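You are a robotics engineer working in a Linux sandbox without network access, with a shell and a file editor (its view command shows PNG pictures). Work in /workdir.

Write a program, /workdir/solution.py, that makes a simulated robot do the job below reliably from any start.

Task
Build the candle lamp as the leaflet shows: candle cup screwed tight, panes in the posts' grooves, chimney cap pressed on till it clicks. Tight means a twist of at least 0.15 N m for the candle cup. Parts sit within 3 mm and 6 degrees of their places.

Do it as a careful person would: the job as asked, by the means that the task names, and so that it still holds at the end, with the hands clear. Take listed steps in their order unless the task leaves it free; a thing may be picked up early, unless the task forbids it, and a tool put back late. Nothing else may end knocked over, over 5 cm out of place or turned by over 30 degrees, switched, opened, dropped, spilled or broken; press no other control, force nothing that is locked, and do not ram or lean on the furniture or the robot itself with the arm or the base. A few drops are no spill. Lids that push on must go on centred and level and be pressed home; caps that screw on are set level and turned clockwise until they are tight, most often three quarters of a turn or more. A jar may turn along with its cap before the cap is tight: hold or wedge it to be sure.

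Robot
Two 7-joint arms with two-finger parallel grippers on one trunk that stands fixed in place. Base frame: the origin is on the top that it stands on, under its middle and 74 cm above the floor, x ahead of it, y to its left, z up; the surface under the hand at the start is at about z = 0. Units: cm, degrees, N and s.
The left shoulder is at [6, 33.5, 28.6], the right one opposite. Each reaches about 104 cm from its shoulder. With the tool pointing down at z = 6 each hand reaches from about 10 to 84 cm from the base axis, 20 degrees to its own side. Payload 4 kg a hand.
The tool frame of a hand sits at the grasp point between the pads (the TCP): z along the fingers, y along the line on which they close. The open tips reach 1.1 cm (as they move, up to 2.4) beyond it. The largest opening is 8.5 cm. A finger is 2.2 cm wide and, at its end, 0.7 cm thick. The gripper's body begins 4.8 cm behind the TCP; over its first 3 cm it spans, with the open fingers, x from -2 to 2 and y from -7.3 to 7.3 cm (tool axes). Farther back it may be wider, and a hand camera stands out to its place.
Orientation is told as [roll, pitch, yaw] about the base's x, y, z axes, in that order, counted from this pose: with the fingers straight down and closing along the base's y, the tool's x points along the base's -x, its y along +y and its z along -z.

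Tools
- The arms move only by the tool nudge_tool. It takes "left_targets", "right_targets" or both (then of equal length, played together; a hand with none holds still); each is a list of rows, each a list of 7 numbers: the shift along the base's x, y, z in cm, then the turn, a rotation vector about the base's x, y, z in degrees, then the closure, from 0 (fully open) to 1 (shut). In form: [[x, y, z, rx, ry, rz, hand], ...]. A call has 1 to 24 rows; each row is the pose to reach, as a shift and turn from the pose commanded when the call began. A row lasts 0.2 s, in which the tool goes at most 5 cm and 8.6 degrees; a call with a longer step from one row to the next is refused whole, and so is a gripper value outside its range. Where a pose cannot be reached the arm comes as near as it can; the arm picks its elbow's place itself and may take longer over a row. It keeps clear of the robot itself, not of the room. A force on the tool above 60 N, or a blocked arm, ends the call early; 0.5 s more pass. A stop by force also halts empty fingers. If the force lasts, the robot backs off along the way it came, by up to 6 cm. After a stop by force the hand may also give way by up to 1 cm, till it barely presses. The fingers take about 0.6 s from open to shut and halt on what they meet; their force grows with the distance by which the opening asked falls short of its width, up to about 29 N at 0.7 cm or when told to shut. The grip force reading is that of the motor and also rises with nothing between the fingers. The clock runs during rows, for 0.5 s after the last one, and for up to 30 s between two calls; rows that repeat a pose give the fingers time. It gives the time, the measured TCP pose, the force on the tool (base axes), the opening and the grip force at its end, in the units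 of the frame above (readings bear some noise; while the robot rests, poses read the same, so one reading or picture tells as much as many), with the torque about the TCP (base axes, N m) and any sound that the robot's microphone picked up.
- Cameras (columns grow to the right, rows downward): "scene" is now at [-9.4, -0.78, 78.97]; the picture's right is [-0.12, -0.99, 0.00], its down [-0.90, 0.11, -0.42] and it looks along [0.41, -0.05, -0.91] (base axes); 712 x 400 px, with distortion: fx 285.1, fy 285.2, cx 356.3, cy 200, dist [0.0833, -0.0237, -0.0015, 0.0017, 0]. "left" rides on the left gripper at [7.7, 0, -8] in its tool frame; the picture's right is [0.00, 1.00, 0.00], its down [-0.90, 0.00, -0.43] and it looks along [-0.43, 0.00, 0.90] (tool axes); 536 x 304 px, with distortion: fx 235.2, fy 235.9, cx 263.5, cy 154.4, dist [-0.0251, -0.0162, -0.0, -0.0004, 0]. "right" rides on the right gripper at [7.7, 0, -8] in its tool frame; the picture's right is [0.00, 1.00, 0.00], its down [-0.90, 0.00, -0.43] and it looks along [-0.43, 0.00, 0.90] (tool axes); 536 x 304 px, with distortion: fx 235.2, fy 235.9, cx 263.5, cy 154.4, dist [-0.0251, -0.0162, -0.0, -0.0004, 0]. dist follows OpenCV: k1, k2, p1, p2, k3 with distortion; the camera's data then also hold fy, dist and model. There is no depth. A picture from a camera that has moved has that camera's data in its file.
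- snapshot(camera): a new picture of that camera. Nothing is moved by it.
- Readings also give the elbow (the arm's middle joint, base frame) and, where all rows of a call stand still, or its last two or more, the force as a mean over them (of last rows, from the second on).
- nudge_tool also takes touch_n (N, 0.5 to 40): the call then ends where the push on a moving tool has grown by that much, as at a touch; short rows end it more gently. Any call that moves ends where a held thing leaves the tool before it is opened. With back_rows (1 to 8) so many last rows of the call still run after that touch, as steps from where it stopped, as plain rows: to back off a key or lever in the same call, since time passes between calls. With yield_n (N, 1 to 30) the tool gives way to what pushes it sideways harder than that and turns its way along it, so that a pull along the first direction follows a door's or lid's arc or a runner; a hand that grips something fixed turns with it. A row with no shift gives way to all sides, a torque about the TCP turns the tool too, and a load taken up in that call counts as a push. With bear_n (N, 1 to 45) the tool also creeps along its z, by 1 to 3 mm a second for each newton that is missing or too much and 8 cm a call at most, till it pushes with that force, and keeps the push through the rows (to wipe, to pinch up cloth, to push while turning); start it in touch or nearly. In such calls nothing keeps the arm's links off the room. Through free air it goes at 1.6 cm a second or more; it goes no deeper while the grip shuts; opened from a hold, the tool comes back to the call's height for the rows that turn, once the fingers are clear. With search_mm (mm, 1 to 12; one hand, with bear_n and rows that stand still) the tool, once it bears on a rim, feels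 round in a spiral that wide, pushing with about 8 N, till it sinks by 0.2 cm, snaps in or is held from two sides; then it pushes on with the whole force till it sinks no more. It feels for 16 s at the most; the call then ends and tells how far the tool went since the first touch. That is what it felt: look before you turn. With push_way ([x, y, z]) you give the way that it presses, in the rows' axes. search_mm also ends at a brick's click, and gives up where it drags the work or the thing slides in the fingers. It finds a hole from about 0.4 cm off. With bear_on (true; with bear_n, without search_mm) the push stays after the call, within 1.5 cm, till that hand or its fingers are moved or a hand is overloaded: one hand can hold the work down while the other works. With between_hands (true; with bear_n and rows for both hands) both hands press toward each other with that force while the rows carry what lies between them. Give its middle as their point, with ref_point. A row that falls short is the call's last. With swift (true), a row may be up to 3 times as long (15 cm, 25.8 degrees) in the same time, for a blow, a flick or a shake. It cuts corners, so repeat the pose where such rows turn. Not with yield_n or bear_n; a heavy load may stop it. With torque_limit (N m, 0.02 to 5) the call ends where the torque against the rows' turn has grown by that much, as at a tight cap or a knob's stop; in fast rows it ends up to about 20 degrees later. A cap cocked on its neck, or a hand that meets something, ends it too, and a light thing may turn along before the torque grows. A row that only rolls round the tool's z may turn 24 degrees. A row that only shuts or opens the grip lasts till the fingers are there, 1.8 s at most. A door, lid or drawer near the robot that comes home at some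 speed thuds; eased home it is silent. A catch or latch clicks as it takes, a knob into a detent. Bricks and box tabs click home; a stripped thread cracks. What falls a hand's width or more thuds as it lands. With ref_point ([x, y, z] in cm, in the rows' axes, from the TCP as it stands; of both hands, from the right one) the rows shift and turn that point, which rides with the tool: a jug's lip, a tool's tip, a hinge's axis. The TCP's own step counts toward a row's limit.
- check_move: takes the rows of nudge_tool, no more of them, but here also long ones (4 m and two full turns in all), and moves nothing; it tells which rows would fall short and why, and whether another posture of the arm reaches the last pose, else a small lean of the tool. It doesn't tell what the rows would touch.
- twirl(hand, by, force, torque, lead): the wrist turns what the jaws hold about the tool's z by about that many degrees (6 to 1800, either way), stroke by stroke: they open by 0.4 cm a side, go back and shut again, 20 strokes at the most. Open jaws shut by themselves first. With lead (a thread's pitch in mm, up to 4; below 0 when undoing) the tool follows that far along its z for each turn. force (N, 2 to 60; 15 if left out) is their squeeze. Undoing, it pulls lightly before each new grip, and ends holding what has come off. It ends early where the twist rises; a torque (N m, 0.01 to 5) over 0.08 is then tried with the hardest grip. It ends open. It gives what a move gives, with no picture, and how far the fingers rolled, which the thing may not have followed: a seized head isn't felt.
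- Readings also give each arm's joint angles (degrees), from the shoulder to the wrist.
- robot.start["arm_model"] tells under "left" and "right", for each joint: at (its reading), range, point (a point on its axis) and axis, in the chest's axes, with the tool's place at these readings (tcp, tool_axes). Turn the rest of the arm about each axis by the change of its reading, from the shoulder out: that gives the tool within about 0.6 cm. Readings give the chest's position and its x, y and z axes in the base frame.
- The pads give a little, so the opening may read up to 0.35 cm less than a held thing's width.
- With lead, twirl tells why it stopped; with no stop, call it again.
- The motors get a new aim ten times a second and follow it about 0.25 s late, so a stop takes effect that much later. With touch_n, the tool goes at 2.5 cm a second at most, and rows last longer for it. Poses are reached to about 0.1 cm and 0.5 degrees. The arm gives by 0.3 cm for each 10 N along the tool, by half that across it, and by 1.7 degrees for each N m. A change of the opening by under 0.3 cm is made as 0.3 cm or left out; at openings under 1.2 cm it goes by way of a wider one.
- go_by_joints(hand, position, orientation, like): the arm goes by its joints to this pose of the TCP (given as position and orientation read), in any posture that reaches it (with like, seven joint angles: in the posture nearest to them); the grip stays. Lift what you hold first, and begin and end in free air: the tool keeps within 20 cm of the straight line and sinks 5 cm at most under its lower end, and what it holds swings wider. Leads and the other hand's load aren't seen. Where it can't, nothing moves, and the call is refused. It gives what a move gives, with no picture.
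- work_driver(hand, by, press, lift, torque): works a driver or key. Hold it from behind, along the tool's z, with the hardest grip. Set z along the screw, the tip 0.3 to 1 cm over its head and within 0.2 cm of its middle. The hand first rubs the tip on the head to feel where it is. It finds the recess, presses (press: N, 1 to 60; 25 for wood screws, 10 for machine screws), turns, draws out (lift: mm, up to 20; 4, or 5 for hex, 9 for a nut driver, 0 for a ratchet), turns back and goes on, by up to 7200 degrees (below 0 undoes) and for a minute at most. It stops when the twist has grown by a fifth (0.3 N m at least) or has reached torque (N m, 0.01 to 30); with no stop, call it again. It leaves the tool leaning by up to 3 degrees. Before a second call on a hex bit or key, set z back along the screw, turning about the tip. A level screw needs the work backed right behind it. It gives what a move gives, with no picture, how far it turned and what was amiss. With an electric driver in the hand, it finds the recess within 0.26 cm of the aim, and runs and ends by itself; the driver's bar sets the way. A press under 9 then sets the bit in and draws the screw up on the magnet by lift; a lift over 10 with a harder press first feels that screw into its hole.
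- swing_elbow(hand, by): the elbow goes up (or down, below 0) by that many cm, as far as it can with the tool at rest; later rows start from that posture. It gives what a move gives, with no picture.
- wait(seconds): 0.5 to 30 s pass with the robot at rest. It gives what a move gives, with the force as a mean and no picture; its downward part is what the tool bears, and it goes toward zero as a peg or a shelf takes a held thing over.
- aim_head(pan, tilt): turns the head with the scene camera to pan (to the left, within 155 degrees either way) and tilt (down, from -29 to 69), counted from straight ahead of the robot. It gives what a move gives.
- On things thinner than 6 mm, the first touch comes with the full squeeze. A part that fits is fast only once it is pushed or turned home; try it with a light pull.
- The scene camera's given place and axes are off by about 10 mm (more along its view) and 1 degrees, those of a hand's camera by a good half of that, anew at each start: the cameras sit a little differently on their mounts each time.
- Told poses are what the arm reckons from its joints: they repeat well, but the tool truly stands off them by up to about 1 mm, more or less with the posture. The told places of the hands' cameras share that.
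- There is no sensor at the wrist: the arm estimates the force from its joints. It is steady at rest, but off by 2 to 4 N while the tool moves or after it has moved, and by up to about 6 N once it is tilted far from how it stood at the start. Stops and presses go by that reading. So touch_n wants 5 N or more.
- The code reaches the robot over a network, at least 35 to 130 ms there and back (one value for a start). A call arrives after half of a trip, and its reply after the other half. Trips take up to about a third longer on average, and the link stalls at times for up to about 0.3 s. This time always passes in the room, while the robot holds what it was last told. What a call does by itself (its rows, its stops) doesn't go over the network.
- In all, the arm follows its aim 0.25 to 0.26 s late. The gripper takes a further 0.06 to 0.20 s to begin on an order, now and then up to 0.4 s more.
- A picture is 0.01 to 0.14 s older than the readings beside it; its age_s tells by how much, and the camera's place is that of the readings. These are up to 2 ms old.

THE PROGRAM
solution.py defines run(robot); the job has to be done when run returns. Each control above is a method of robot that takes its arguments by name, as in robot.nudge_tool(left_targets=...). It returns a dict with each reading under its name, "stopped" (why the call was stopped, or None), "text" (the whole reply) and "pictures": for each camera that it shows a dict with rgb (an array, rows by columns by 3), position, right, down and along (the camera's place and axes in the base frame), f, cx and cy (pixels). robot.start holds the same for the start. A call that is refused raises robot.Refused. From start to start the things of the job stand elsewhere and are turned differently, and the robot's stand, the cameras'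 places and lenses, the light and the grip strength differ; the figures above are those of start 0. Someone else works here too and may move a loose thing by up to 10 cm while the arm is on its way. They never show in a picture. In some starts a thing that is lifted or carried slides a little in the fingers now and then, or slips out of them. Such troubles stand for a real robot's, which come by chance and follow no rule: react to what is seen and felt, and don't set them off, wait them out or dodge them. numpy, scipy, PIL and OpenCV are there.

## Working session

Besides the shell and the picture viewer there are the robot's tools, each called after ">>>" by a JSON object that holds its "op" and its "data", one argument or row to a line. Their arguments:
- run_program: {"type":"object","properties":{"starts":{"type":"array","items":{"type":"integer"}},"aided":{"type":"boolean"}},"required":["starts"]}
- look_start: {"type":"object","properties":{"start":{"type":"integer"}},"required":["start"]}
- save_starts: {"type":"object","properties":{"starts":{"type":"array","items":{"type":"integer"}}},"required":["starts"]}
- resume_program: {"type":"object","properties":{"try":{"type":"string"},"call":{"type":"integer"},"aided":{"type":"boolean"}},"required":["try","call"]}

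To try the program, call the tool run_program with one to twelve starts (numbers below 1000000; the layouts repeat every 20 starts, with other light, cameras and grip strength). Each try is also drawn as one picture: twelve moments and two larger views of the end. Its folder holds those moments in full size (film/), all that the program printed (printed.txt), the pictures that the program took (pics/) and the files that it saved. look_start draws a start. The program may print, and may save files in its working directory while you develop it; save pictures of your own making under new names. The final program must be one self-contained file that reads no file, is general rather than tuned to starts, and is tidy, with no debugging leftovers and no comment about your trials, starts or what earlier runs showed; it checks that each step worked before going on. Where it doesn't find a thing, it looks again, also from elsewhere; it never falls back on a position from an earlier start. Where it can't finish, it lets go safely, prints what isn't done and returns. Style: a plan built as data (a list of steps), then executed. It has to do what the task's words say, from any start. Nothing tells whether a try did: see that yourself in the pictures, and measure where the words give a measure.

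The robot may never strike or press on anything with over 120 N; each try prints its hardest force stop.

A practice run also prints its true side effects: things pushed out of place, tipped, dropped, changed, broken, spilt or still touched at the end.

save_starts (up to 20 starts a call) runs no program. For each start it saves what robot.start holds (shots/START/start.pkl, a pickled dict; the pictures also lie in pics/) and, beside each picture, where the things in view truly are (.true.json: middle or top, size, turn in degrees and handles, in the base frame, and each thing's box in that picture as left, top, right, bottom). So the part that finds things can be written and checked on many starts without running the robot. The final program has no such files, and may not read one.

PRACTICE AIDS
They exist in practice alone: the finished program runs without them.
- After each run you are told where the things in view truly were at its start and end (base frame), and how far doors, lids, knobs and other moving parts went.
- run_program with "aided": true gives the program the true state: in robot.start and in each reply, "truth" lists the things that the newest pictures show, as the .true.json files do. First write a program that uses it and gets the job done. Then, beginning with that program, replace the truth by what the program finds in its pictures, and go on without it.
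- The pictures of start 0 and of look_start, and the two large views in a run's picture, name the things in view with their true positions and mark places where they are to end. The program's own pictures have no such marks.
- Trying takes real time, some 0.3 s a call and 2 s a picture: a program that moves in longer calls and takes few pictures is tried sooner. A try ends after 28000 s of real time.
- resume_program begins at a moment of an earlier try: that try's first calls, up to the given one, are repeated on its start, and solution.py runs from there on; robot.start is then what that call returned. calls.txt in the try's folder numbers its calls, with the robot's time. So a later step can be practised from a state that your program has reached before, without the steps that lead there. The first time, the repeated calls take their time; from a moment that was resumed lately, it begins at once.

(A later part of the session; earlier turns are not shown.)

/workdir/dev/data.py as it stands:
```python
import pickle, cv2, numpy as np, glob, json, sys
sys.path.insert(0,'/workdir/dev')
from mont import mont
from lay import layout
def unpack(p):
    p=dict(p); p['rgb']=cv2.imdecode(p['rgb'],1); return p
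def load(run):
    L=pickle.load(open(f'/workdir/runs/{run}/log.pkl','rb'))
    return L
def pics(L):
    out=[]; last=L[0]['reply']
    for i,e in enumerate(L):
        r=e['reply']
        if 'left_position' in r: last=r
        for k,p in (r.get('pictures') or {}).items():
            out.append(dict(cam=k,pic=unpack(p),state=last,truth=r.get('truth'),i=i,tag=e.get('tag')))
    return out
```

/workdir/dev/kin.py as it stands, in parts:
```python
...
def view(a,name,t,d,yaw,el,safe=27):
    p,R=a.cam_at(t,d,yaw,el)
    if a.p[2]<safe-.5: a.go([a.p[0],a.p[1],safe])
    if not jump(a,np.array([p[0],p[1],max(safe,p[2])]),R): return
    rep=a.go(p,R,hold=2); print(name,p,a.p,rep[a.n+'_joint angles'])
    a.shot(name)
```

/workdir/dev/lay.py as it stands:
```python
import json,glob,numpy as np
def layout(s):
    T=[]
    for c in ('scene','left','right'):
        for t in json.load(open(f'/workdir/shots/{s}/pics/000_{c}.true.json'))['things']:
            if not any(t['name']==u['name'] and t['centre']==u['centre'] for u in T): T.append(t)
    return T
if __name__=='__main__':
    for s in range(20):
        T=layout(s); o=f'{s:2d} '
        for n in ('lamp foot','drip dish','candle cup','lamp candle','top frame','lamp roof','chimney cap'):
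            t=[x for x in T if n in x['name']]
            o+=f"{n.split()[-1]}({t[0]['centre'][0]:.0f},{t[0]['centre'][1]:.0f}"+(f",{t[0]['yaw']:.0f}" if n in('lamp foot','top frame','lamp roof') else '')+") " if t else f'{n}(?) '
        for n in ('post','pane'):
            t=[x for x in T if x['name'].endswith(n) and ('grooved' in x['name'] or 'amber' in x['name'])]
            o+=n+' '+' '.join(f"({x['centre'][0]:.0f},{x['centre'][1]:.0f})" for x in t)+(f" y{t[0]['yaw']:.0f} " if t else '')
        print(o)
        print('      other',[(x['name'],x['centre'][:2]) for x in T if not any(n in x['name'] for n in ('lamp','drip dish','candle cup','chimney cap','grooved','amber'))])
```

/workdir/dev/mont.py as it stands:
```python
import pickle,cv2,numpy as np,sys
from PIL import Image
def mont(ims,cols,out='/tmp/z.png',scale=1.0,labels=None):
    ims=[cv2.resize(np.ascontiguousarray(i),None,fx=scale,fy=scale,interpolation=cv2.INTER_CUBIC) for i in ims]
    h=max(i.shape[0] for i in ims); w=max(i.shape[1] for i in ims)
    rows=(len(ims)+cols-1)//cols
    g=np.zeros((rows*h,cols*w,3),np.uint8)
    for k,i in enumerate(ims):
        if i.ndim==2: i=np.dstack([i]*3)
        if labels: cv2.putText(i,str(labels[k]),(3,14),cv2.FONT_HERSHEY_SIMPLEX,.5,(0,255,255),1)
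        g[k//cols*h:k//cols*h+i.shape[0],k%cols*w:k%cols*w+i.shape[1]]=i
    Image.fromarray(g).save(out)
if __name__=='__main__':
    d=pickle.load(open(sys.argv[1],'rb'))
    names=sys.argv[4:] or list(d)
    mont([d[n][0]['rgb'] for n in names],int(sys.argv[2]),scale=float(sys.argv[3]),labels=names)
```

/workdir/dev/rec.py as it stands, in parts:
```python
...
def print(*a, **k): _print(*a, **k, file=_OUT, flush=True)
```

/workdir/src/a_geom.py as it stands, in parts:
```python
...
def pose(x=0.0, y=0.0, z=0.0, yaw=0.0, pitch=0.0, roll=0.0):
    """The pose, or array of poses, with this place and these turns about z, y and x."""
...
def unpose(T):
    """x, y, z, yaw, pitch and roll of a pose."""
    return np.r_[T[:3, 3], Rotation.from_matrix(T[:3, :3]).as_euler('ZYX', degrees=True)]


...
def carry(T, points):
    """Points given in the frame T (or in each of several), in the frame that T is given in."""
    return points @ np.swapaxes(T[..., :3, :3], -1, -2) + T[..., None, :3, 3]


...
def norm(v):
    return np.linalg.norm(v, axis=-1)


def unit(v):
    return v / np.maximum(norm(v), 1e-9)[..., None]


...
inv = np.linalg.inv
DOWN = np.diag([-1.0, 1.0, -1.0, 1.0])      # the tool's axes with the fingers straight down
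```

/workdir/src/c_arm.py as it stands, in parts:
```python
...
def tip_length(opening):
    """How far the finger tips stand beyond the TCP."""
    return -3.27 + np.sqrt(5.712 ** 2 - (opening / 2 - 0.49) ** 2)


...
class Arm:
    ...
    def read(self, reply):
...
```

View /tmp/z.png

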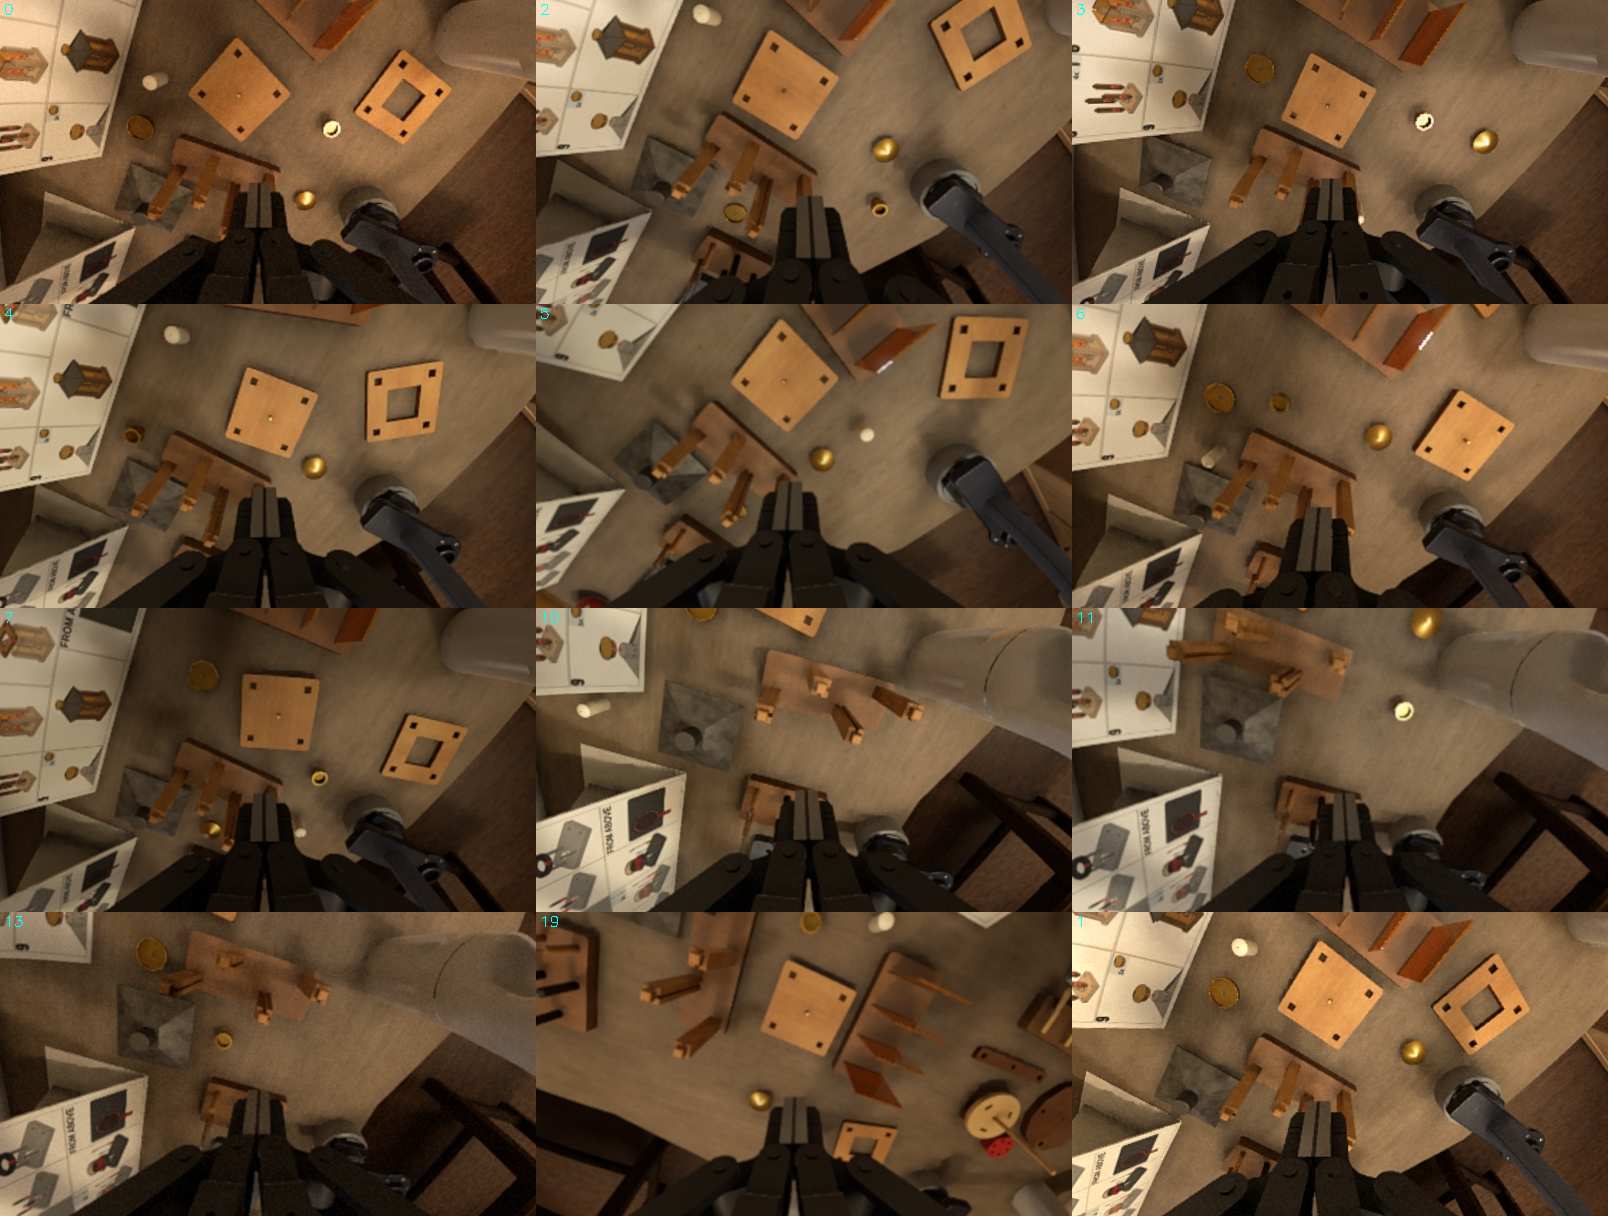

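View /tmp/z2.png

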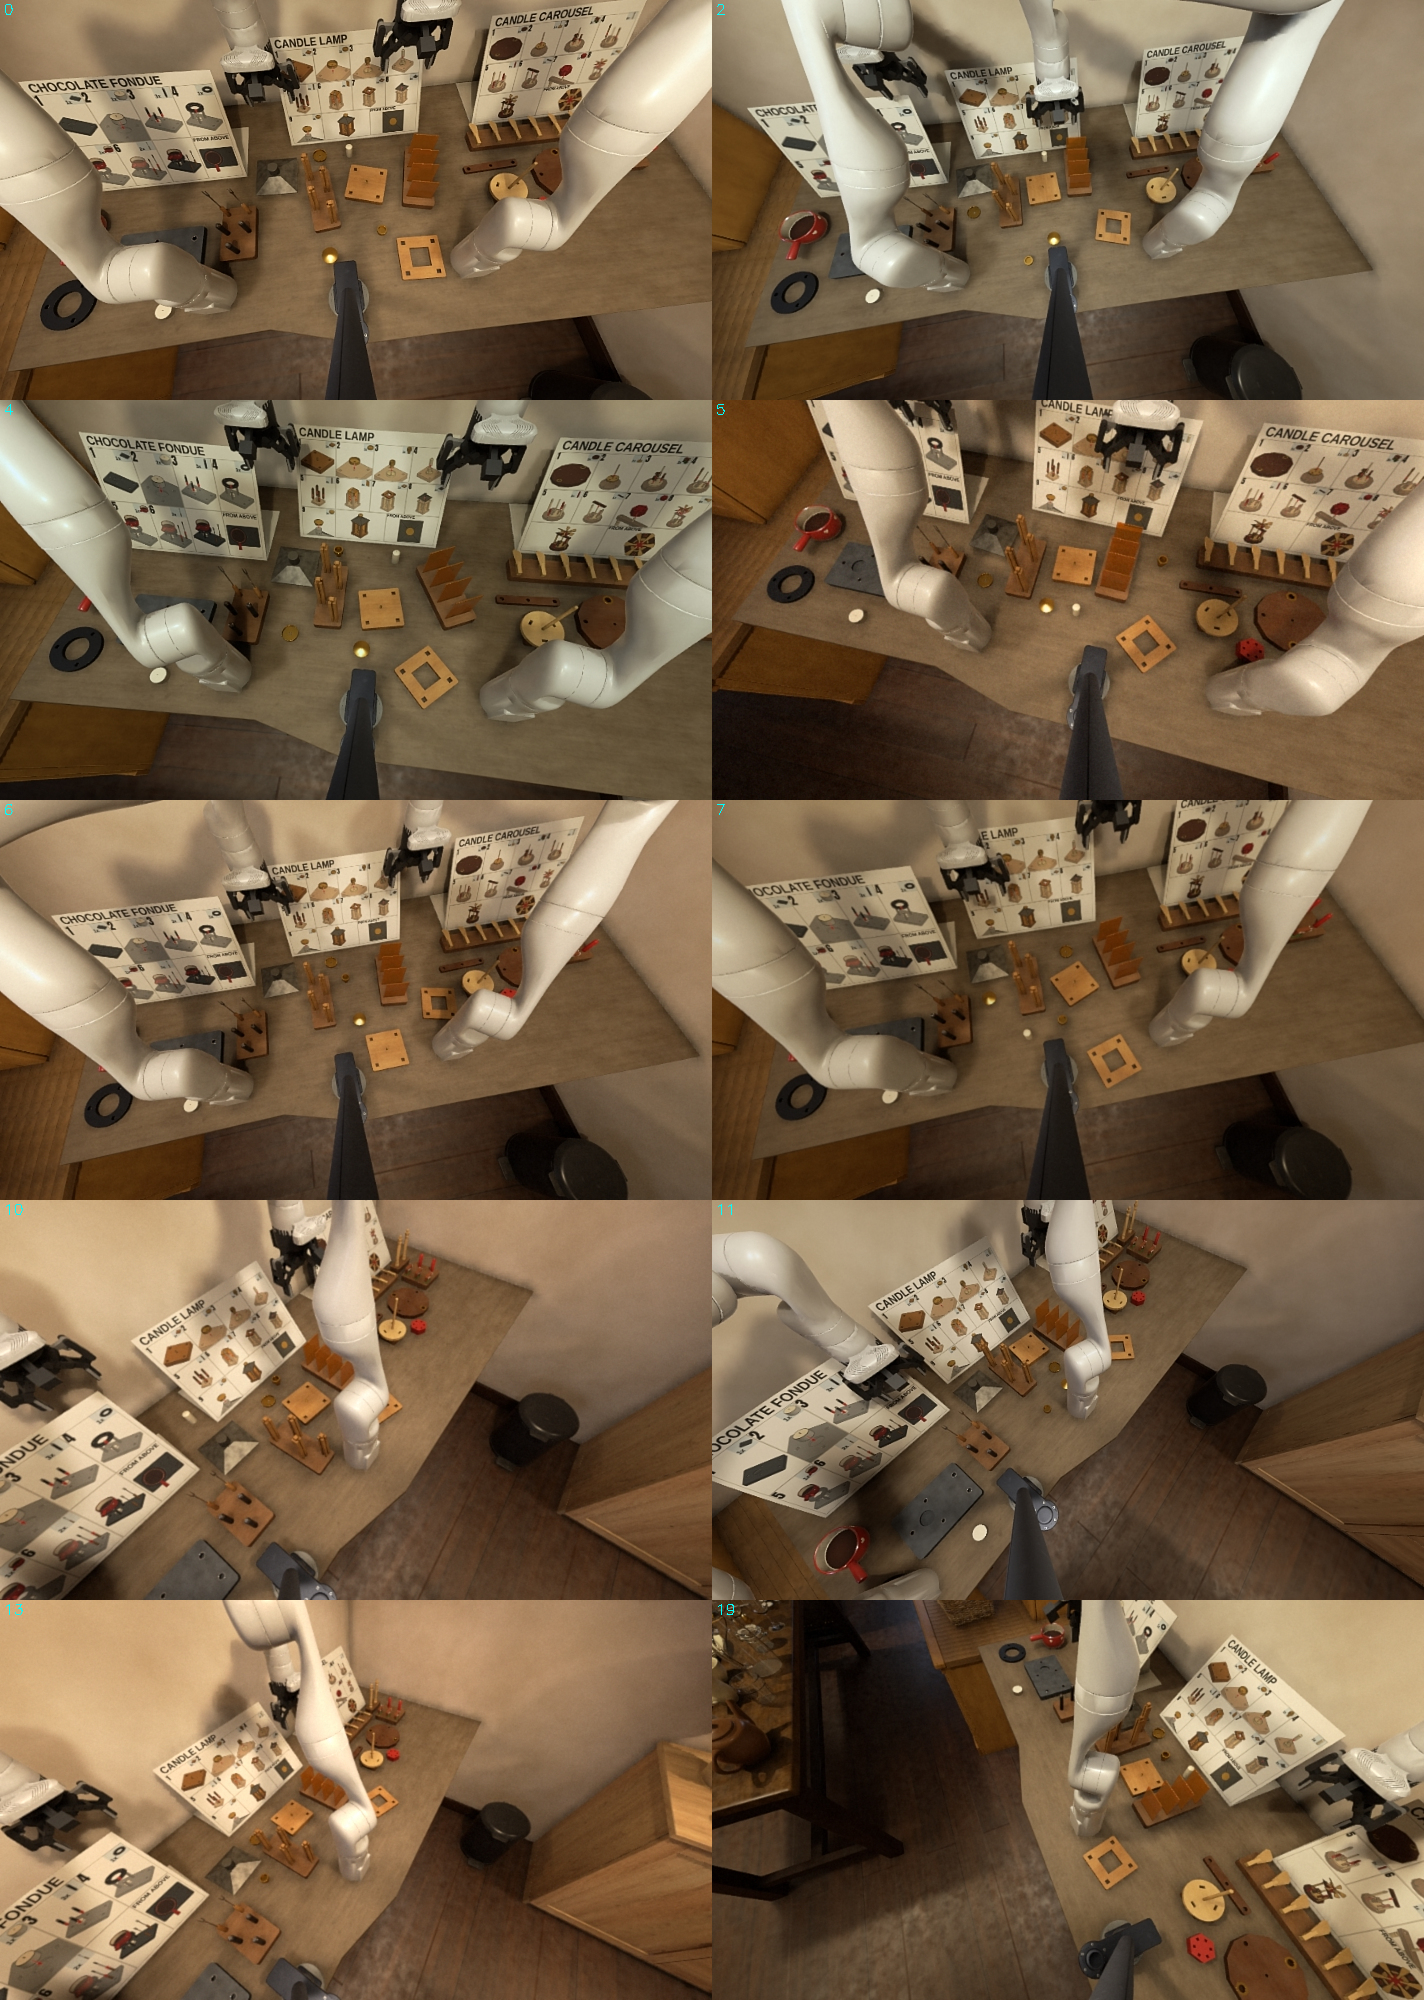

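```bash
cd /workdir; ls runs/011_start1 runs/012_start1 runs/014_start1 runs/007_start3 | head -60; python3 - <<'E'
import pickle
for r in ('010_start1','011_start1','012_start1','013_start1','014_start1','015_start1','007_start3','008_start3'):
    try:
        d=pickle.load(open(f'/workdir/runs/{r}/shots.pkl','rb')); print(r,list(d)); 
    except Exception as e: print(r,e)
k=list(d)[0]; print([type(x) for x in d[k]])
v=pickle.load(open('/workdir/dev/views1.pkl','rb')) if False else None
E
cat dev/g5.py | head -50
```

```text
runs/007_start3:
calls.txt
film
film.png
pics
printed.txt
shots.pkl
solution.py

runs/011_start1:
calls.txt
film
film.png
pics
printed.txt
shots.pkl
solution.py

runs/012_start1:
calls.txt
film
film.png
pics
printed.txt
shots.pkl
solution.py

runs/014_start1:
calls.txt
film
film.png
pics
printed.txt
shots.pkl
solution.py
010_start1 [Errno 2] No such file or directory: '/workdir/runs/010_start1/shots.pkl'
011_start1 ['p0pre', 'p0grip', 'p0over', 'p0in', 'pull', 'p0done', 'p1pre', 'p1grip', 'p1over', 'p1in', 'p1done', 'p2pre', 'p2grip', 'p2over', 'p2in', 'p2done', 'p3pre', 'p3grip', 'p3over', 'p3in', 'p3done']
012_start1 ['o', 'done', 'posts', 'n0pre', 'n0grip', 'n0held', 'n0over', 'n0in', 'n0done', 'n1pre', 'n1grip', 'n1held', 'n1over', 'n1in', 'n1done', 'n2pre', 'n2grip', 'n2held', 'n2over', 'n2in', 'n2done', 'n3pre', 'n3grip', 'n3held', 'n3over', 'n3in', 'n3done']
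013_start1 ['fpre', 'fgrip', 'fheld', 'fover', 'fpoke', 'fin', 'fdone', 'rpre', 'rgrip', 'rheld', 'rover', 'side']
014_start1 ['fpre', 'fgrip', 'fheld', 'fover', 'fpoke', 'fin', 'fdone', 'rover', 'ron', 'rdone', 'cpre', 'cgrip', 'cheld', 'cover', 'con', 'cpress', 'cdone']
015_start1 ['g180_8.5', 'g180_8.5_A', 'g180_4.5', 'g180_4.5_A', 'g180_1.8', 'g180_1.8_A', 'g90_8.5', 'g90_8.5_A', 'g90_4.5', 'g90_4.5_A', 'g90_1.8', 'g90_1.8_A', 'wrist', 'wrist_A', 'cap', 'cap_A', 'cap2', 'cap2_A', 'cup', 'cup_A', 'cup2', 'cup2_A', 'm0']
007_start3 ['dish_pre', 'dish_held', 'dish_over', 'dish_on', 'cupa', 'cupb', 'cupc', 'cup_pre', 'cup_held', 'cup_over', 'cup_on']
008_start3 ['x']
[<class 'dict'>, <class 'list'>, <class 'list'>, <class 'list'>, <class 'float'>, <class 'str'>]
from vis0 import *
from mont import mont
d=pickle.load(open('../runs/015_start1/shots.pkl','rb')); d2=pickle.load(open('../runs/012_start1/shots.pkl','rb'))
V1=pickle.load(open('views1.pkl','rb'))
def cal(v0): return np.r_[v0.R0.T@(v0.C-v0.C0),Rot.from_matrix(v0.R0.T@v0.R).as_rotvec(degrees=True)]
def grid(v,o,ex,ey,w,h,res,step):
    im=v.plane(o,ex,ey,w,h,res); im=(255*(im/255.)**.6).astype(np.uint8); ox=np.dot(o,ex); oy=np.dot(o,ey)
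    for a in np.arange(-100,100,step):
        x=int((a-ox+w/2)/res); cv2.line(im,(x,0),(x,im.shape[0]),(0,120,120),1); cv2.putText(im,str(int(a*sum(ex))),(x+1,10),0,.35,(0,0,255),1)
        y=int((a-oy+h/2)/res); cv2.line(im,(0,y),(im.shape[1],y),(0,120,120),1); cv2.putText(im,str(int(a*sum(ey))),(1,y-1),0,.35,(0,0,255),1)
    return im
v=View(d['cup'][0]); v.set(cal(V1['Llfoot0']))
w=View(d2['n0held'][0]); w.set(cal(V1['Rfoot0']))
mont([grid(v,[3,2,20],[-1,0,0],[0,0,-1],40,44,.07,4),grid(v,[6,-33.5,22],[-1,0,0],[0,0,-1],40,44,.07,4),grid(w,[0,0,11],[0,-1,0],[-1,0,0],40,44,.07,4)],3)
```

```bash
cd /workdir; python3 - <<'E'
import sys; sys.path.insert(0,'/workdir/dev')
from data import *
def g(r,n): return pickle.load(open(f'/workdir/runs/{r}/shots.pkl','rb'))[n][0]['rgb']
S=[('007_start3','dish_pre'),('007_start3','dish_over'),('007_start3','cup_over'),('011_start1','p1pre'),('011_start1','p1over'),('011_start1','p3over'),('012_start1','n1pre'),('012_start1','n1over'),('012_start1','n3over'),('014_start1','fover'),('014_start1','rover'),('014_start1','cover')]
mont([g(*s) for s in S],3,labels=[s[1] for s in S])
E
```

```text
(no output)
```

View /tmp/z.png

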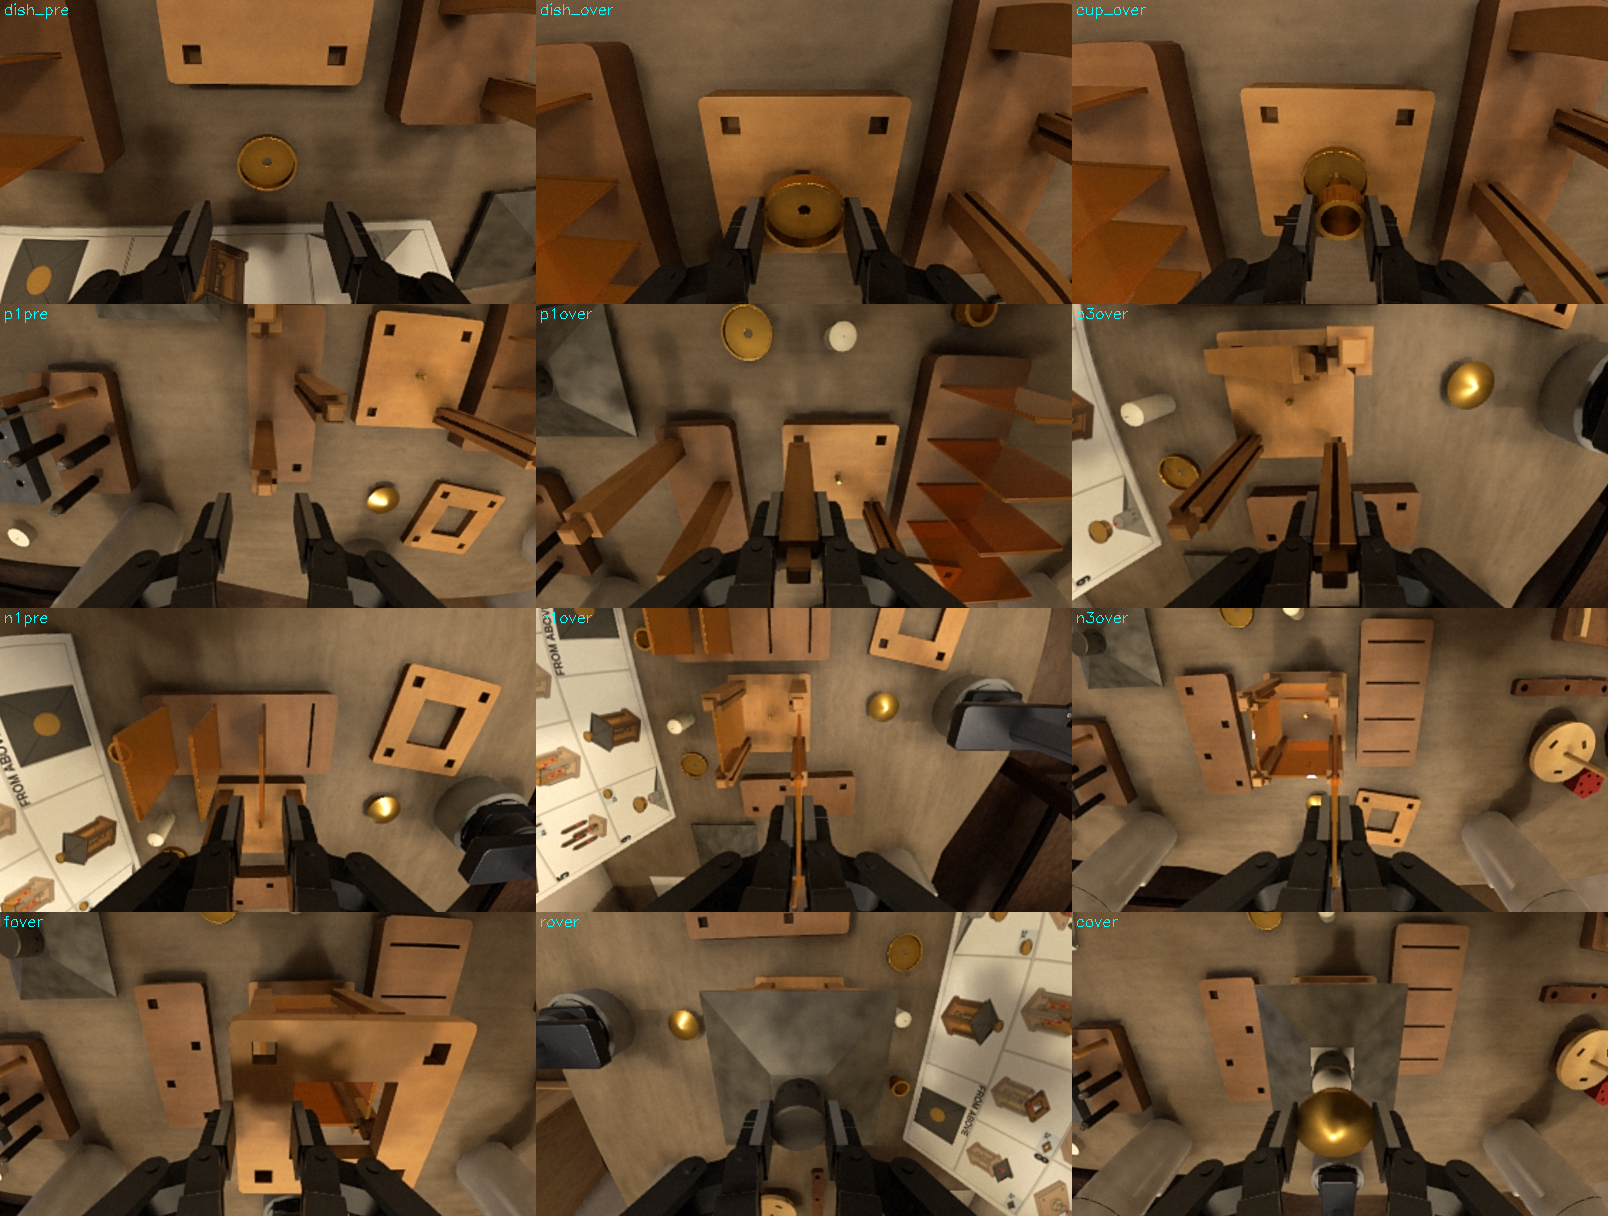

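```bash
cd /workdir; cat > src/b1_shapes.py <<'E'


# ---------------------------------------------------------------- the parts' shapes

UP = np.array([0.0, 0.0, 1.0])


def ring(width, depth, z, corner=0.0, at=(0.0, 0.0)):
    """The outline of a rectangle with round corners, anticlockwise."""
    count = 1 if corner == 0 else 8 if 2 * corner > width - 1e-6 else 3
    angle = (np.arange(4 * count) + 0.5) * np.pi / 2 / count
    way = np.c_[np.cos(angle), np.sin(angle)]
    xy = np.sign(way) * [width / 2 - corner, depth / 2 - corner] + way * corner / np.cos(np.pi / 4 / count)
    return np.c_[xy + at, np.full(len(xy), z)]


def circle(diameter, z):
    return ring(diameter, diameter, z, diameter / 2)


class Shape:
    """Convex solids, which hide things, and points on their edges, which are looked for in pictures."""

    def __init__(self, spacing=0.4):
        self.spacing, self.solids, self.corners = spacing, [], []
        self.edges = np.zeros((0, 14))      # point, direction, two face normals, outline only, bright side

    def edge(self, a, b, face, other_face, outline=False, bright=0):
        count = max(1, round(norm(b - a) / self.spacing))
        points = a + (b - a) * (np.arange(count)[:, None] + 0.5) / count
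        rest = np.r_[unit(b - a), face, other_face, outline, bright]
        self.edges = np.vstack([self.edges, np.c_[points, np.tile(rest, (count, 1))]])
        return self

    def solid(self, low, high, edges='low high side', bright=0):
        """The solid between two outlines; bright is 1 if its top is brighter than what is next to it."""
        sides = unit(np.cross(np.roll(low, -1, 0) - low, high - low))
        normals = np.vstack([sides, UP, -UP])
        self.solids.append(np.c_[normals, (normals * np.vstack([low, high[0], low[0]])).sum(1)])
        self.corners.append(np.vstack([low, high]))
        for i, side in enumerate(sides):
            after = (i + 1) % len(low)
            if 'low' in edges:
                self.edge(low[i], low[after], side, -UP)
            if 'high' in edges:
                self.edge(high[i], high[after], side, UP, bright=bright)
            if 'side' in edges:
                self.edge(low[i], high[i], side, sides[i - 1], outline=len(low) > 4)
        return self

    def block(self, width, depth, low, high, corner=0.0, at=(0.0, 0.0), **options):
        return self.solid(ring(width, depth, low, corner, at), ring(width, depth, high, corner, at), **options)

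    def cylinder(self, diameter, low, high, **options):
        return self.solid(circle(diameter, low), circle(diameter, high), **options)

    def hole(self, outline, bright=-1):
        for a, b in zip(outline, np.roll(outline, -1, 0)):
            self.edge(a, b, UP, UP, bright=bright)
        return self


CORNERS = 4.1 * np.array([(-1, -1), (1, -1), (1, 1), (-1, 1)])      # a post at the n-th is turned by n quarters
POST_PLACES = [(-7.5, -2), (-2.5, 2), (2.5, -2), (7.5, 2)]
PANE_PLACES = [-7.5, -2.5, 2.5, 7.5]


def make_shapes():
    foot = Shape().block(11.4, 11.4, 0, 2.0, 0.8, edges='high', bright=1).cylinder(0.6, 2.0, 3.3, edges='')
    frame = Shape().block(11.4, 11.4, 0, 1.2, 0.8, edges='high', bright=1).hole(ring(5, 5, 1.2))
    for corner in CORNERS:
        foot.hole(ring(1, 1, 2.0, at=corner))
        frame.hole(ring(1, 1, 1.2, at=corner))
    post = Shape().block(1.8, 1.8, 1.1, 12.6, bright=1)
    post.block(0.9, 0.9, 0, 1.1, edges='low side').block(0.9, 0.9, 12.6, 13.7, edges='high side', bright=1)
    for out in np.eye(3)[:2]:
        for side in (-1, 1):
            lip = 0.9 * out + 0.21 * side * np.cross(UP, out)
            post.edge(lip + 1.1 * UP, lip + 12.6 * UP, out, out, bright=-side)
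    roof = Shape().block(12.4, 12.4, 0.8, 1.0, edges='high').cylinder(3.0, 4.6, 6.6, edges='high side')
    roof.solid(ring(12.4, 12.4, 1.0), ring(3.4, 3.4, 4.6), edges='side')
    cap = Shape().cylinder(3.4, 0, 1.1, edges='low side').cylinder(4.4, 1.1, 1.3, edges='low high')
    cap.solid(circle(4.4, 1.3), circle(0.6, 2.15), edges='')
    dish = Shape().cylinder(4.5, 0, 0.9, edges='low high').hole(circle(4.1, 0.9), 0)
    cup = Shape().cylinder(1.5, 0, 1.45, edges='low side').cylinder(2.7, 1.45, 3.0).hole(circle(2.1, 3.0))
    pane_rack = Shape(0.6).block(20, 9, 0, 2.8, 0.8, edges='low high')
    return {'foot': foot, 'frame': frame, 'post': post, 'roof': roof, 'cap': cap, 'dish': dish, 'cup': cup,
            'candle': Shape().cylinder(2.0, 0, 5.0), 'pane': Shape().block(7.1, 0.3, 0, 11.3),
            'post rack': Shape(0.6).block(20, 8, 0, 2.4, 0.8, edges='low high'), 'pane rack': pane_rack}


SHAPES = make_shapes()


class Part:
    """A thing with a pose: in the base frame, or in that of the part or arm that carries it."""

    def __init__(self, kind, local, parent=None):
        self.kind, self.shape, self.local, self.parent = kind, SHAPES.get(kind), local, parent

    @property
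    def at(self):
        return self.local if self.parent is None else self.parent.at @ self.local

    def hand_to(self, parent):
        self.local, self.parent = self.at if parent is None else inv(parent.at) @ self.at, parent

    def rides_on(self, other):
        return self is other or self.parent is other or isinstance(self.parent, Part) and self.parent.rides_on(other)
E
cat > src/b2_view.py <<'E'


# ---------------------------------------------------------------- pictures and fitting shapes to them

def finger_solids(opening):
    """Boxes in the tool frame that cover the fingers as the hand's camera sees them."""
    y, tip, hand = opening / 2, tip_length(opening), Shape()
    for s in (-1, 1):
        hand.solid(ring(2.4, 1.5, tip - 3.9, at=(0, s * (y + 0.7))), ring(2.4, 0.9, tip + 0.1, at=(0, s * (y + 0.4))), '')
        hand.solid(ring(4.0, 8.0, -7.5, at=(0, s * 4.2)), ring(3.2, 3.0, tip - 3.6, at=(0, s * (y + 1.4))), '')
    return hand.solids


class View:
    """A picture with its camera; mount is the part that stands for the error of the camera's told pose."""

    def __init__(self, picture, mount, hand=None):
        self.rgb, self.mount = picture['rgb'], mount
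        self.hand = hand                        # the tool's pose and the opening, for a hand's camera
        self.lens = np.array([picture['f'], picture.get('fy', picture['f'])]), np.array([picture['cx'], picture['cy']])
        self.bend = np.array(picture.get('dist', np.zeros(5)), float)
        self.told = np.eye(4)
        axes = np.array([picture['right'], picture['down'], picture['along']], float).T
        self.told[:3, :3], self.told[:3, 3] = Rotation.from_matrix(axes).as_matrix(), picture['position']
        self.fingers = [] if hand is None else finger_solids(hand[1])

    @property
    def at(self):
        return self.told @ self.mount.local

    def pixels(self, points, frame=np.eye(4)):
        """Where points given in that frame show; those behind or far beside the camera fall outside."""
        q = carry(inv(self.at) @ frame, points)
        xy = np.clip(q[..., :2] / np.maximum(q[..., 2:], 1e-3), -1.7, 1.7)
        x, y = xy[..., 0], xy[..., 1]
        k1, k2, p1, p2, k3 = self.bend
        r = np.minimum(x * x + y * y, 3.0)
        scale = 1 + r * (k1 + r * (k2 + r * k3))
        bent = np.stack([x * scale + 2 * p1 * x * y + p2 * (r + 2 * x * x),
                         y * scale + 2 * p2 * x * y + p1 * (r + 2 * y * y)], -1)
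        return bent * self.lens[0] + self.lens[1]

    def inside(self, uv, margin=2):
        return ((uv > margin) & (uv < np.array(self.rgb.shape[1::-1]) - 1 - margin)).all(-1)

    def colours(self, uv, image=None):
        image = self.rgb.astype(np.float32) if image is None else image
        grid = uv.reshape(-1, uv.shape[-2], 2).astype(np.float32)
        out = cv2.remap(image, grid, None, cv2.INTER_CUBIC, borderMode=cv2.BORDER_REPLICATE)
        return out.reshape(uv.shape[:-1] + image.shape[2:])

    def sees(self, points, things):
        """Which of the points are in the picture and not hidden by the fingers or the things."""
        seen = self.inside(self.pixels(points))
        blockers = [(thing.at, thing.shape.solids) for thing in things]
        for frame, solids in blockers + ([(self.hand[0], self.fingers)] if self.hand else []):
            index = np.flatnonzero(seen)
            back = inv(frame)
            start, eye = carry(back, points[index]), (back @ self.at)[:3, 3]
            for planes in solids:
                depth = planes[:, 3] - 0.03 - start @ planes[:, :3].T
                rate = (eye - start) @ planes[:, :3].T
                share = depth / np.where(np.abs(rate) < 1e-9, 1e-9, rate)
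                enter = np.where(rate < 0, share, 0).max(1)
                leave = np.where(rate >= 0, share, 1).min(1)
                seen[index[enter < leave]] = False
        return seen

    def visible_edges(self, part, things):
        edges, frame = part.shape.edges, part.at
        sight = unit((inv(frame) @ self.at)[:3, 3] - edges[:, :3])
        front, other = (edges[:, 6:9] * sight).sum(1) > 0, (edges[:, 9:12] * sight).sum(1) > 0
        keep = np.where(edges[:, 12] > 0, front != other, front | other)
        edges = edges[keep & (np.abs((edges[:, 3:6] * sight).sum(1)) < 0.985)]
        return edges[self.sees(carry(frame, edges[:, :3]), things)]

    def steps_near(self, edges, frame, reach):
        """For each edge point: its pixel, its normal, and the offsets and strengths of colour steps along that."""
        uv = self.pixels(edges[:, :3], frame)
        along = unit(self.pixels(edges[:, :3] + 0.01 * edges[:, 3:6], frame) - uv)
        normal = np.c_[along[:, 1], -along[:, 0]]
        offsets = np.arange(-np.ceil(reach) - 2, np.ceil(reach) + 2.1, 0.5)
        line = uv[:, None] + offsets[:, None] * normal[:, None]
        strip = self.colours(np.stack([line + k * along[:, None] for k in (-1, 0, 1)])).mean(0)
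        change = (strip[:, 3:] + strip[:, 2:-1] - strip[:, 1:-2] - strip[:, :-3]) / 2
        size = norm(change)
        left, middle, right = size[:, :-2], size[:, 1:-1], size[:, 2:]
        where = offsets[2:-3] + 0.25 + 0.25 * (left - right) / np.minimum(left - 2 * middle + right, -1e-6)
        contrast = middle / (norm(strip[:, 2:-3] + strip[:, 3:-2]) / 2 + 40)
        wrong_way = change[:, 1:-1].sum(-1) * edges[:, 13:] < 0
        strength = np.clip((contrast - 0.02) / 0.1, 0, 1) * (middle >= left) * (middle > right)
        strength = strength * np.where(wrong_way, 0.1, 1) * self.inside(line[:, 2:-3], 1)
        best = np.argsort(-strength * (1 + contrast), 1)[:, :3 + int(reach) // 2]
        return uv, normal, np.take_along_axis(where, best, 1), np.take_along_axis(strength, best, 1)


def agreement(moves, offsets, strengths, blur):
    """How well each colour step agrees with its edge point, once that has moved so far along its normal."""
    return strengths * np.exp(-0.5 * ((offsets - moves[..., None]) / blur) ** 2)


def fit(views, things, free, search=True, parts=None):
    """Moves the free parts until their edges lie on those in the views, and gives the share that then does.

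    free maps a part to how unsure its pose is: along its own x, y and z, and in yaw, pitch and roll.
    """
    parts = parts or [thing for thing in things if any(thing.rides_on(moved) for moved in free)]
    first = {part: part.local for part in free}
    axes = [(part, k, doubt[k]) for part, doubt in free.items() for k in range(6) if doubt[k]]
    random = np.random.default_rng(0)

    def put(x):
        change = {part: np.zeros(6) for part in free}
        for (part, k, doubt), value in zip(axes, x):
            change[part][k] = doubt * value
        for part in free:
            part.local = first[part] @ pose(*change[part])

    x, share = np.zeros(len(axes)), 0.0
    for spread in (1.0, 0.3, 0, 0) if search else (0, 0):
        groups = [(view, part, view.visible_edges(part, things)) for view in views for part in parts]
        groups = [group for group in groups if len(group[2])]
        if not groups:
            return 0.0
        spots = []
        for nudge in np.vstack([0.01 * np.eye(len(x)), 0 * x]):
            put(x + nudge)
            spots.append(np.vstack([view.pixels(edges[:, :3], part.at) for view, part, edges in groups]))
        rates = (np.array(spots[:-1]) - spots[-1]) / 0.01
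        reach = float(np.clip(2.2 * spread * np.percentile(np.sqrt((rates ** 2).sum((0, 2)) / 2), 80), 3, 24))
        found = [view.steps_near(edges, part.at, reach) for view, part, edges in groups]
        _, normals, offsets, strengths = (np.concatenate(column) for column in zip(*found))
        J = (rates * normals).sum(-1).T
        weight = min(1.0, 60 / len(J))
        tries = np.zeros((1, len(x)))
        if spread:
            tries = random.normal(size=(1200, len(x))) * spread * random.uniform(0.2, 1.3, (1200, 1))
            some = slice(None, None, 1 + len(J) // 250)
            merit = agreement(tries @ J[some].T, offsets[some], strengths[some], max(1.2, reach / 8)).max(-1).mean(-1)
            tries = np.vstack([tries[np.argsort(-merit)[:10]], 0 * x])
        for blur in (1.5, 1.2, 0.9, 0.7, 0.6, 0.6):
            match = agreement(tries @ J.T, offsets, strengths, blur)
            match = weight * match / (match.sum(-1, keepdims=True) + 0.1) / 0.35 ** 2
            stiffness = np.einsum('tn,ni,nj->tij', match.sum(-1), J, J) + np.eye(len(x))
            tries = np.linalg.solve(stiffness, ((match * offsets).sum(-1) @ J - x)[..., None])[..., 0]
        shares = agreement(tries @ J.T, offsets, strengths, 0.7).max(-1).mean(-1)
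        best = (shares - 0.004 * ((x + tries) ** 2).sum(1)).argmax()
        x, share = x + tries[best], shares[best]
        put(x)
    return float(share)
E
cat > dev/lib.py <<'E'
import sys,time; sys.path.insert(0,'/workdir/dev')
from data import *
import glob as _g
for _f in sorted(_g.glob('/workdir/src/*.py')): exec(compile(open(_f).read(),_f,'exec'))
np.set_printoptions(precision=2,suppress=True,linewidth=220)
def tool_of(st,side):
    r,p,y=st[side+'_orientation']; return pose(*st[side+'_position'],y,p,r)@DOWN
def mkviews(L):
    M={k:Part('mount',np.eye(4)) for k in ('left','right','scene')}; V=[]
    for p in pics(L):
        c=p['cam']; v=View(p['pic'],M[c],None if c=='scene' else (tool_of(p['state'],c),p['state'][c+'_grip_width'])); v.cam=c; v.i=p['i']; v.truth=p['truth']; v.tag=p['tag']; V.append(v)
    return V,M
NAMES={'lamp foot':'foot','drip dish':'dish','lamp candle':'candle','grooved post':'post','amber pane':'pane','lamp top frame':'frame','lamp roof':'roof','candle cup':'cup','chimney cap':'cap'}
def truth_of(V):
    T=[]
    for v in V:
        for t in v.truth or []:
            if t['name'] in NAMES and not any(u['name']==t['name'] and norm(np.array(u['centre'])-t['centre'])<.5 for u in T): T.append(t)
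    return T
def true_parts(T):
    return [Part(NAMES[t['name']],pose(t['centre'][0],t['centre'][1],t['foot_top_z'][0],t['yaw'])) for t in T]
def draw(v,parts,things=None,scale=3,pad=12,box=None,gamma=.75):
    things=things or parts
    U=[v.pixels(v.visible_edges(p,things)[:,:3],p.at) for p in parts]; uv=np.vstack(U)
    if box is None:
        if not len(uv): return np.zeros((10,10,3),np.uint8)
        lo=np.maximum(uv.min(0)-pad,0).astype(int); hi=(uv.max(0)+pad).astype(int)
    else: lo,hi=np.array(box[:2]),np.array(box[2:])
    im=cv2.resize(np.ascontiguousarray(v.rgb[lo[1]:hi[1],lo[0]:hi[0]]),None,fx=scale,fy=scale,interpolation=cv2.INTER_CUBIC)
    im=(255*(im/255.)**gamma).astype(np.uint8)
    for p in uv: cv2.circle(im,tuple(((p-lo+.5)*scale*16-8).astype(int)),13,(0,255,255),-1,cv2.LINE_AA,4)
    return im
E
cat > dev/p1.py <<'E'
from lib import *
from scipy.optimize import least_squares
def calib(V,M,P):
    foot=[p for p in P if p.kind=='foot'][0]; frame=[p for p in P if p.kind=='frame'][0]
    H=[v for v in V if v.cam!='scene']
    obs=[]
    for v in H:
        for q in (foot,frame):
            f=Part(q.kind,q.local); pts=ring(11.4,11.4,2 if q is foot else 1.2)
            if v.sees(carry(f.at,pts),[]).sum()<4: continue
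            s=fit([v],[f],{f:[1,1,0,2,0,0]})
            if s>.55: obs.append((v,q,pts,v.pixels(pts,f.at)))
    def res(x):
        M['left'].local=pose(*x[:6]); M['right'].local=pose(*x[6:12])
        foot.local=f0@pose(x[12],x[13],0,x[14]); frame.local=r0@pose(x[15],x[16],0,x[17])
        return np.concatenate([(v.pixels(pts,q.at)-uv).ravel() for v,q,pts,uv in obs]+[x[:12]/.6*.5,x[12:]*.01])
    f0,r0=foot.local,frame.local
    r=least_squares(res,np.zeros(18),loss='soft_l1'); res(r.x)
    s=fit(H,P,{M['left']:[.6]*6,M['right']:[.6]*6,foot:[.3,.3,0,1,0,0],frame:[.3,.3,0,1,0,0]},search=False,parts=[foot,frame])
    return len(obs),np.median(np.abs(r.fun)),s,unpose(inv(f0)@foot.local)[[0,1,3]],unpose(inv(r0)@frame.local)[[0,1,3]]
if __name__=='__main__':
  out={}
  for s in (0,1,2,3,4,5,6,7,10,11,13,19):
    V,M=mkviews(load(f'017_start{s}')); P=true_parts(truth_of(V)); t=time.time()
    print(s,*calib(V,M,P),unpose(M['left'].local),unpose(M['right'].local),round(time.time()-t,1))
    out[s]=(M['left'].local,M['right'].local)
  pickle.dump(out,open('cal.pkl','wb'))
E
cd dev; python3 p1.py
```

```text
0 11 0.26531122953595143 0.8802060203244294 [ 0.06  0.07 -0.34] [0.05 0.05 0.34] [ 0.21  0.05 -0.74 -0.04  0.2  -0.39] [ 0.23  0.23  0.92  0.88 -0.94 -0.37] 0.9
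1 15 0.2800869055881083 0.8585038689001352 [-0.02 -0.02 -0.15] [-0.05 -0.11 -0.28] [ 0.84 -0.18  0.68  0.37  0.49 -0.67] [ 0.06  0.02 -1.02 -0.25  0.01  0.4 ] 1.0
2 8 0.07208328929300478 0.7605684245508219 [0.09 0.1  0.12] [-0.04  0.02  0.17] [-0.31 -0.12  1.45 -0.09 -0.23  0.18] [ 0.32  0.3   0.17 -0.19  0.02 -0.15] 0.9
3 11 0.18116034731878017 0.9096397508085702 [ 0.1   0.04 -0.07] [-0.    0.11 -0.4 ] [ 0.43  0.33 -1.03 -0.12 -0.47  0.09] [-0.11 -0.54 -0.33 -0.47 -0.31 -0.37] 0.9
4 16 0.12761505448975516 0.8796518170677288 [ 0.    0.01 -0.3 ] [0.03 0.06 0.58] [ 0.03  0.08  0.26  0.32 -0.01 -0.35] [ 0.28 -1.25 -0.47  0.59  0.12 -0.05] 1.0
5 15 0.2042823959716884 0.8478735403763041 [ 0.02 -0.03 -0.22] [ 0.04 -0.01  0.  ] [ 0.67  0.37  0.29  0.21 -0.35 -0.28] [-0.   -0.56 -0.68 -0.18 -0.1  -0.38] 1.0
6 0 0.0 0.887364388791033 [-0.07  0.07 -0.26] [ 0.01 -0.09  0.36] [ 0.98 -0.5   1.13  0.44 -0.26  0.19] [-0.12 -0.04  0.9  -0.38  0.46  0.33] 0.5
7 14 0.3184075306254539 0.899246023452909 [ 0.07 -0.02  0.51] [ 0.05 -0.08  0.3 ] [ 0.11  0.15 -0.23  0.   -0.11 -0.05] [ 0.1  -0.41 -1.23  0.18 -0.18  0.06] 0.9
10 4 0.0318240726691747 0.8820880484218981 [-0.11  0.01  0.13] [-0.05 -0.13  0.38] [-0.27  0.11  0.25  0.17  0.03 -0.51] [ 0.32  0.1   1.15  0.59 -0.1  -0.19] 0.6
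11 8 0.31104531670345636 0.8482166641093527 [ 0.03 -0.01 -0.25] [-0.1   0.08  0.28] [-0.3  -0.18 -0.64  0.63 -0.21 -0.58] [0.05 0.07 0.66 0.31 0.06 0.4 ] 0.8
13 5 0.10570486279152647 0.8941447460645005 [-0.02 -0.05  0.03] [0.02 0.07 0.22] [ 0.44  0.29 -0.6  -0.31 -0.4  -0.38] [-0.29 -0.02 -1.29 -0.09 -0.54  0.14] 0.7
19 5 0.06291437596071603 0.7010193873625289 [ 0.09  0.02 -0.66] [ 0.05 -0.04 -0.33] [ 0.38  0.17 -0.47  0.5  -0.21  0.25] [-0.07  0.33  1.74  0.47  0.07 -0.19] 0.8
```

```bash
cd /workdir/dev; python3 - <<'E'
from lib import *
V,M=mkviews(load('017_start6')); T=truth_of(V); P=true_parts(T)
print([(t['name'],t['centre'],t['yaw']) for t in T if 'foot' in t['name'] or 'frame' in t['name']])
q=[p for p in P if p.kind=='foot'][0]
ims=[]
for v in V[1:]:
    f=Part(q.kind,q.local); pts=ring(11.4,11.4,2)
    n=v.sees(carry(f.at,pts),[]).sum()
    s=fit([v],[f],{f:[1,1,0,2,0,0]})
    print(v.cam,n,round(s,2),unpose(inv(q.local)@f.local))
    if n>=3: ims.append(draw(v,[f]))
mont(ims,4)
E
```

```text
[('lamp foot', [7.9, -13.5, 1.7], 91.0), ('lamp top frame', [20.4, -35.1, 0.6], -103.0)]
right 0 0.0 [0. 0. 0. 0. 0. 0.]
left 0 0.0 [0. 0. 0. 0. 0. 0.]
left 0 0.0 [0. 0. 0. 0. 0. 0.]
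left 4 0.41 [ 0.12  0.02  0.   -0.06  0.    0.  ]
left 3 0.52 [ 0.12  1.54  0.   -0.03  0.    0.  ]
left 2 0.55 [-0.15  0.85  0.   -0.02  0.    0.  ]
left 2 0.75 [-0.28  0.25  0.    0.37  0.    0.  ]
left 0 0.0 [0. 0. 0. 0. 0. 0.]
left 4 0.39 [-0.21  0.53  0.    0.27  0.    0.  ]
right 1 0.95 [-0.26  0.47  0.   -0.91  0.    0.  ]
right 2 0.54 [ 0.12  0.77  0.   -0.86  0.    0.  ]
right 4 0.5 [ 0.06  0.5   0.   -0.77  0.    0.  ]
right 4 0.49 [ 0.18  0.2   0.   -0.89  0.    0.  ]
right 2 0.64 [ 1.1   0.13  0.   -1.24  0.    0.  ]
right 0 0.0 [0. 0. 0. 0. 0. 0.]
right 3 0.45 [ 0.27  1.31  0.   -0.79  0.    0.  ]
```

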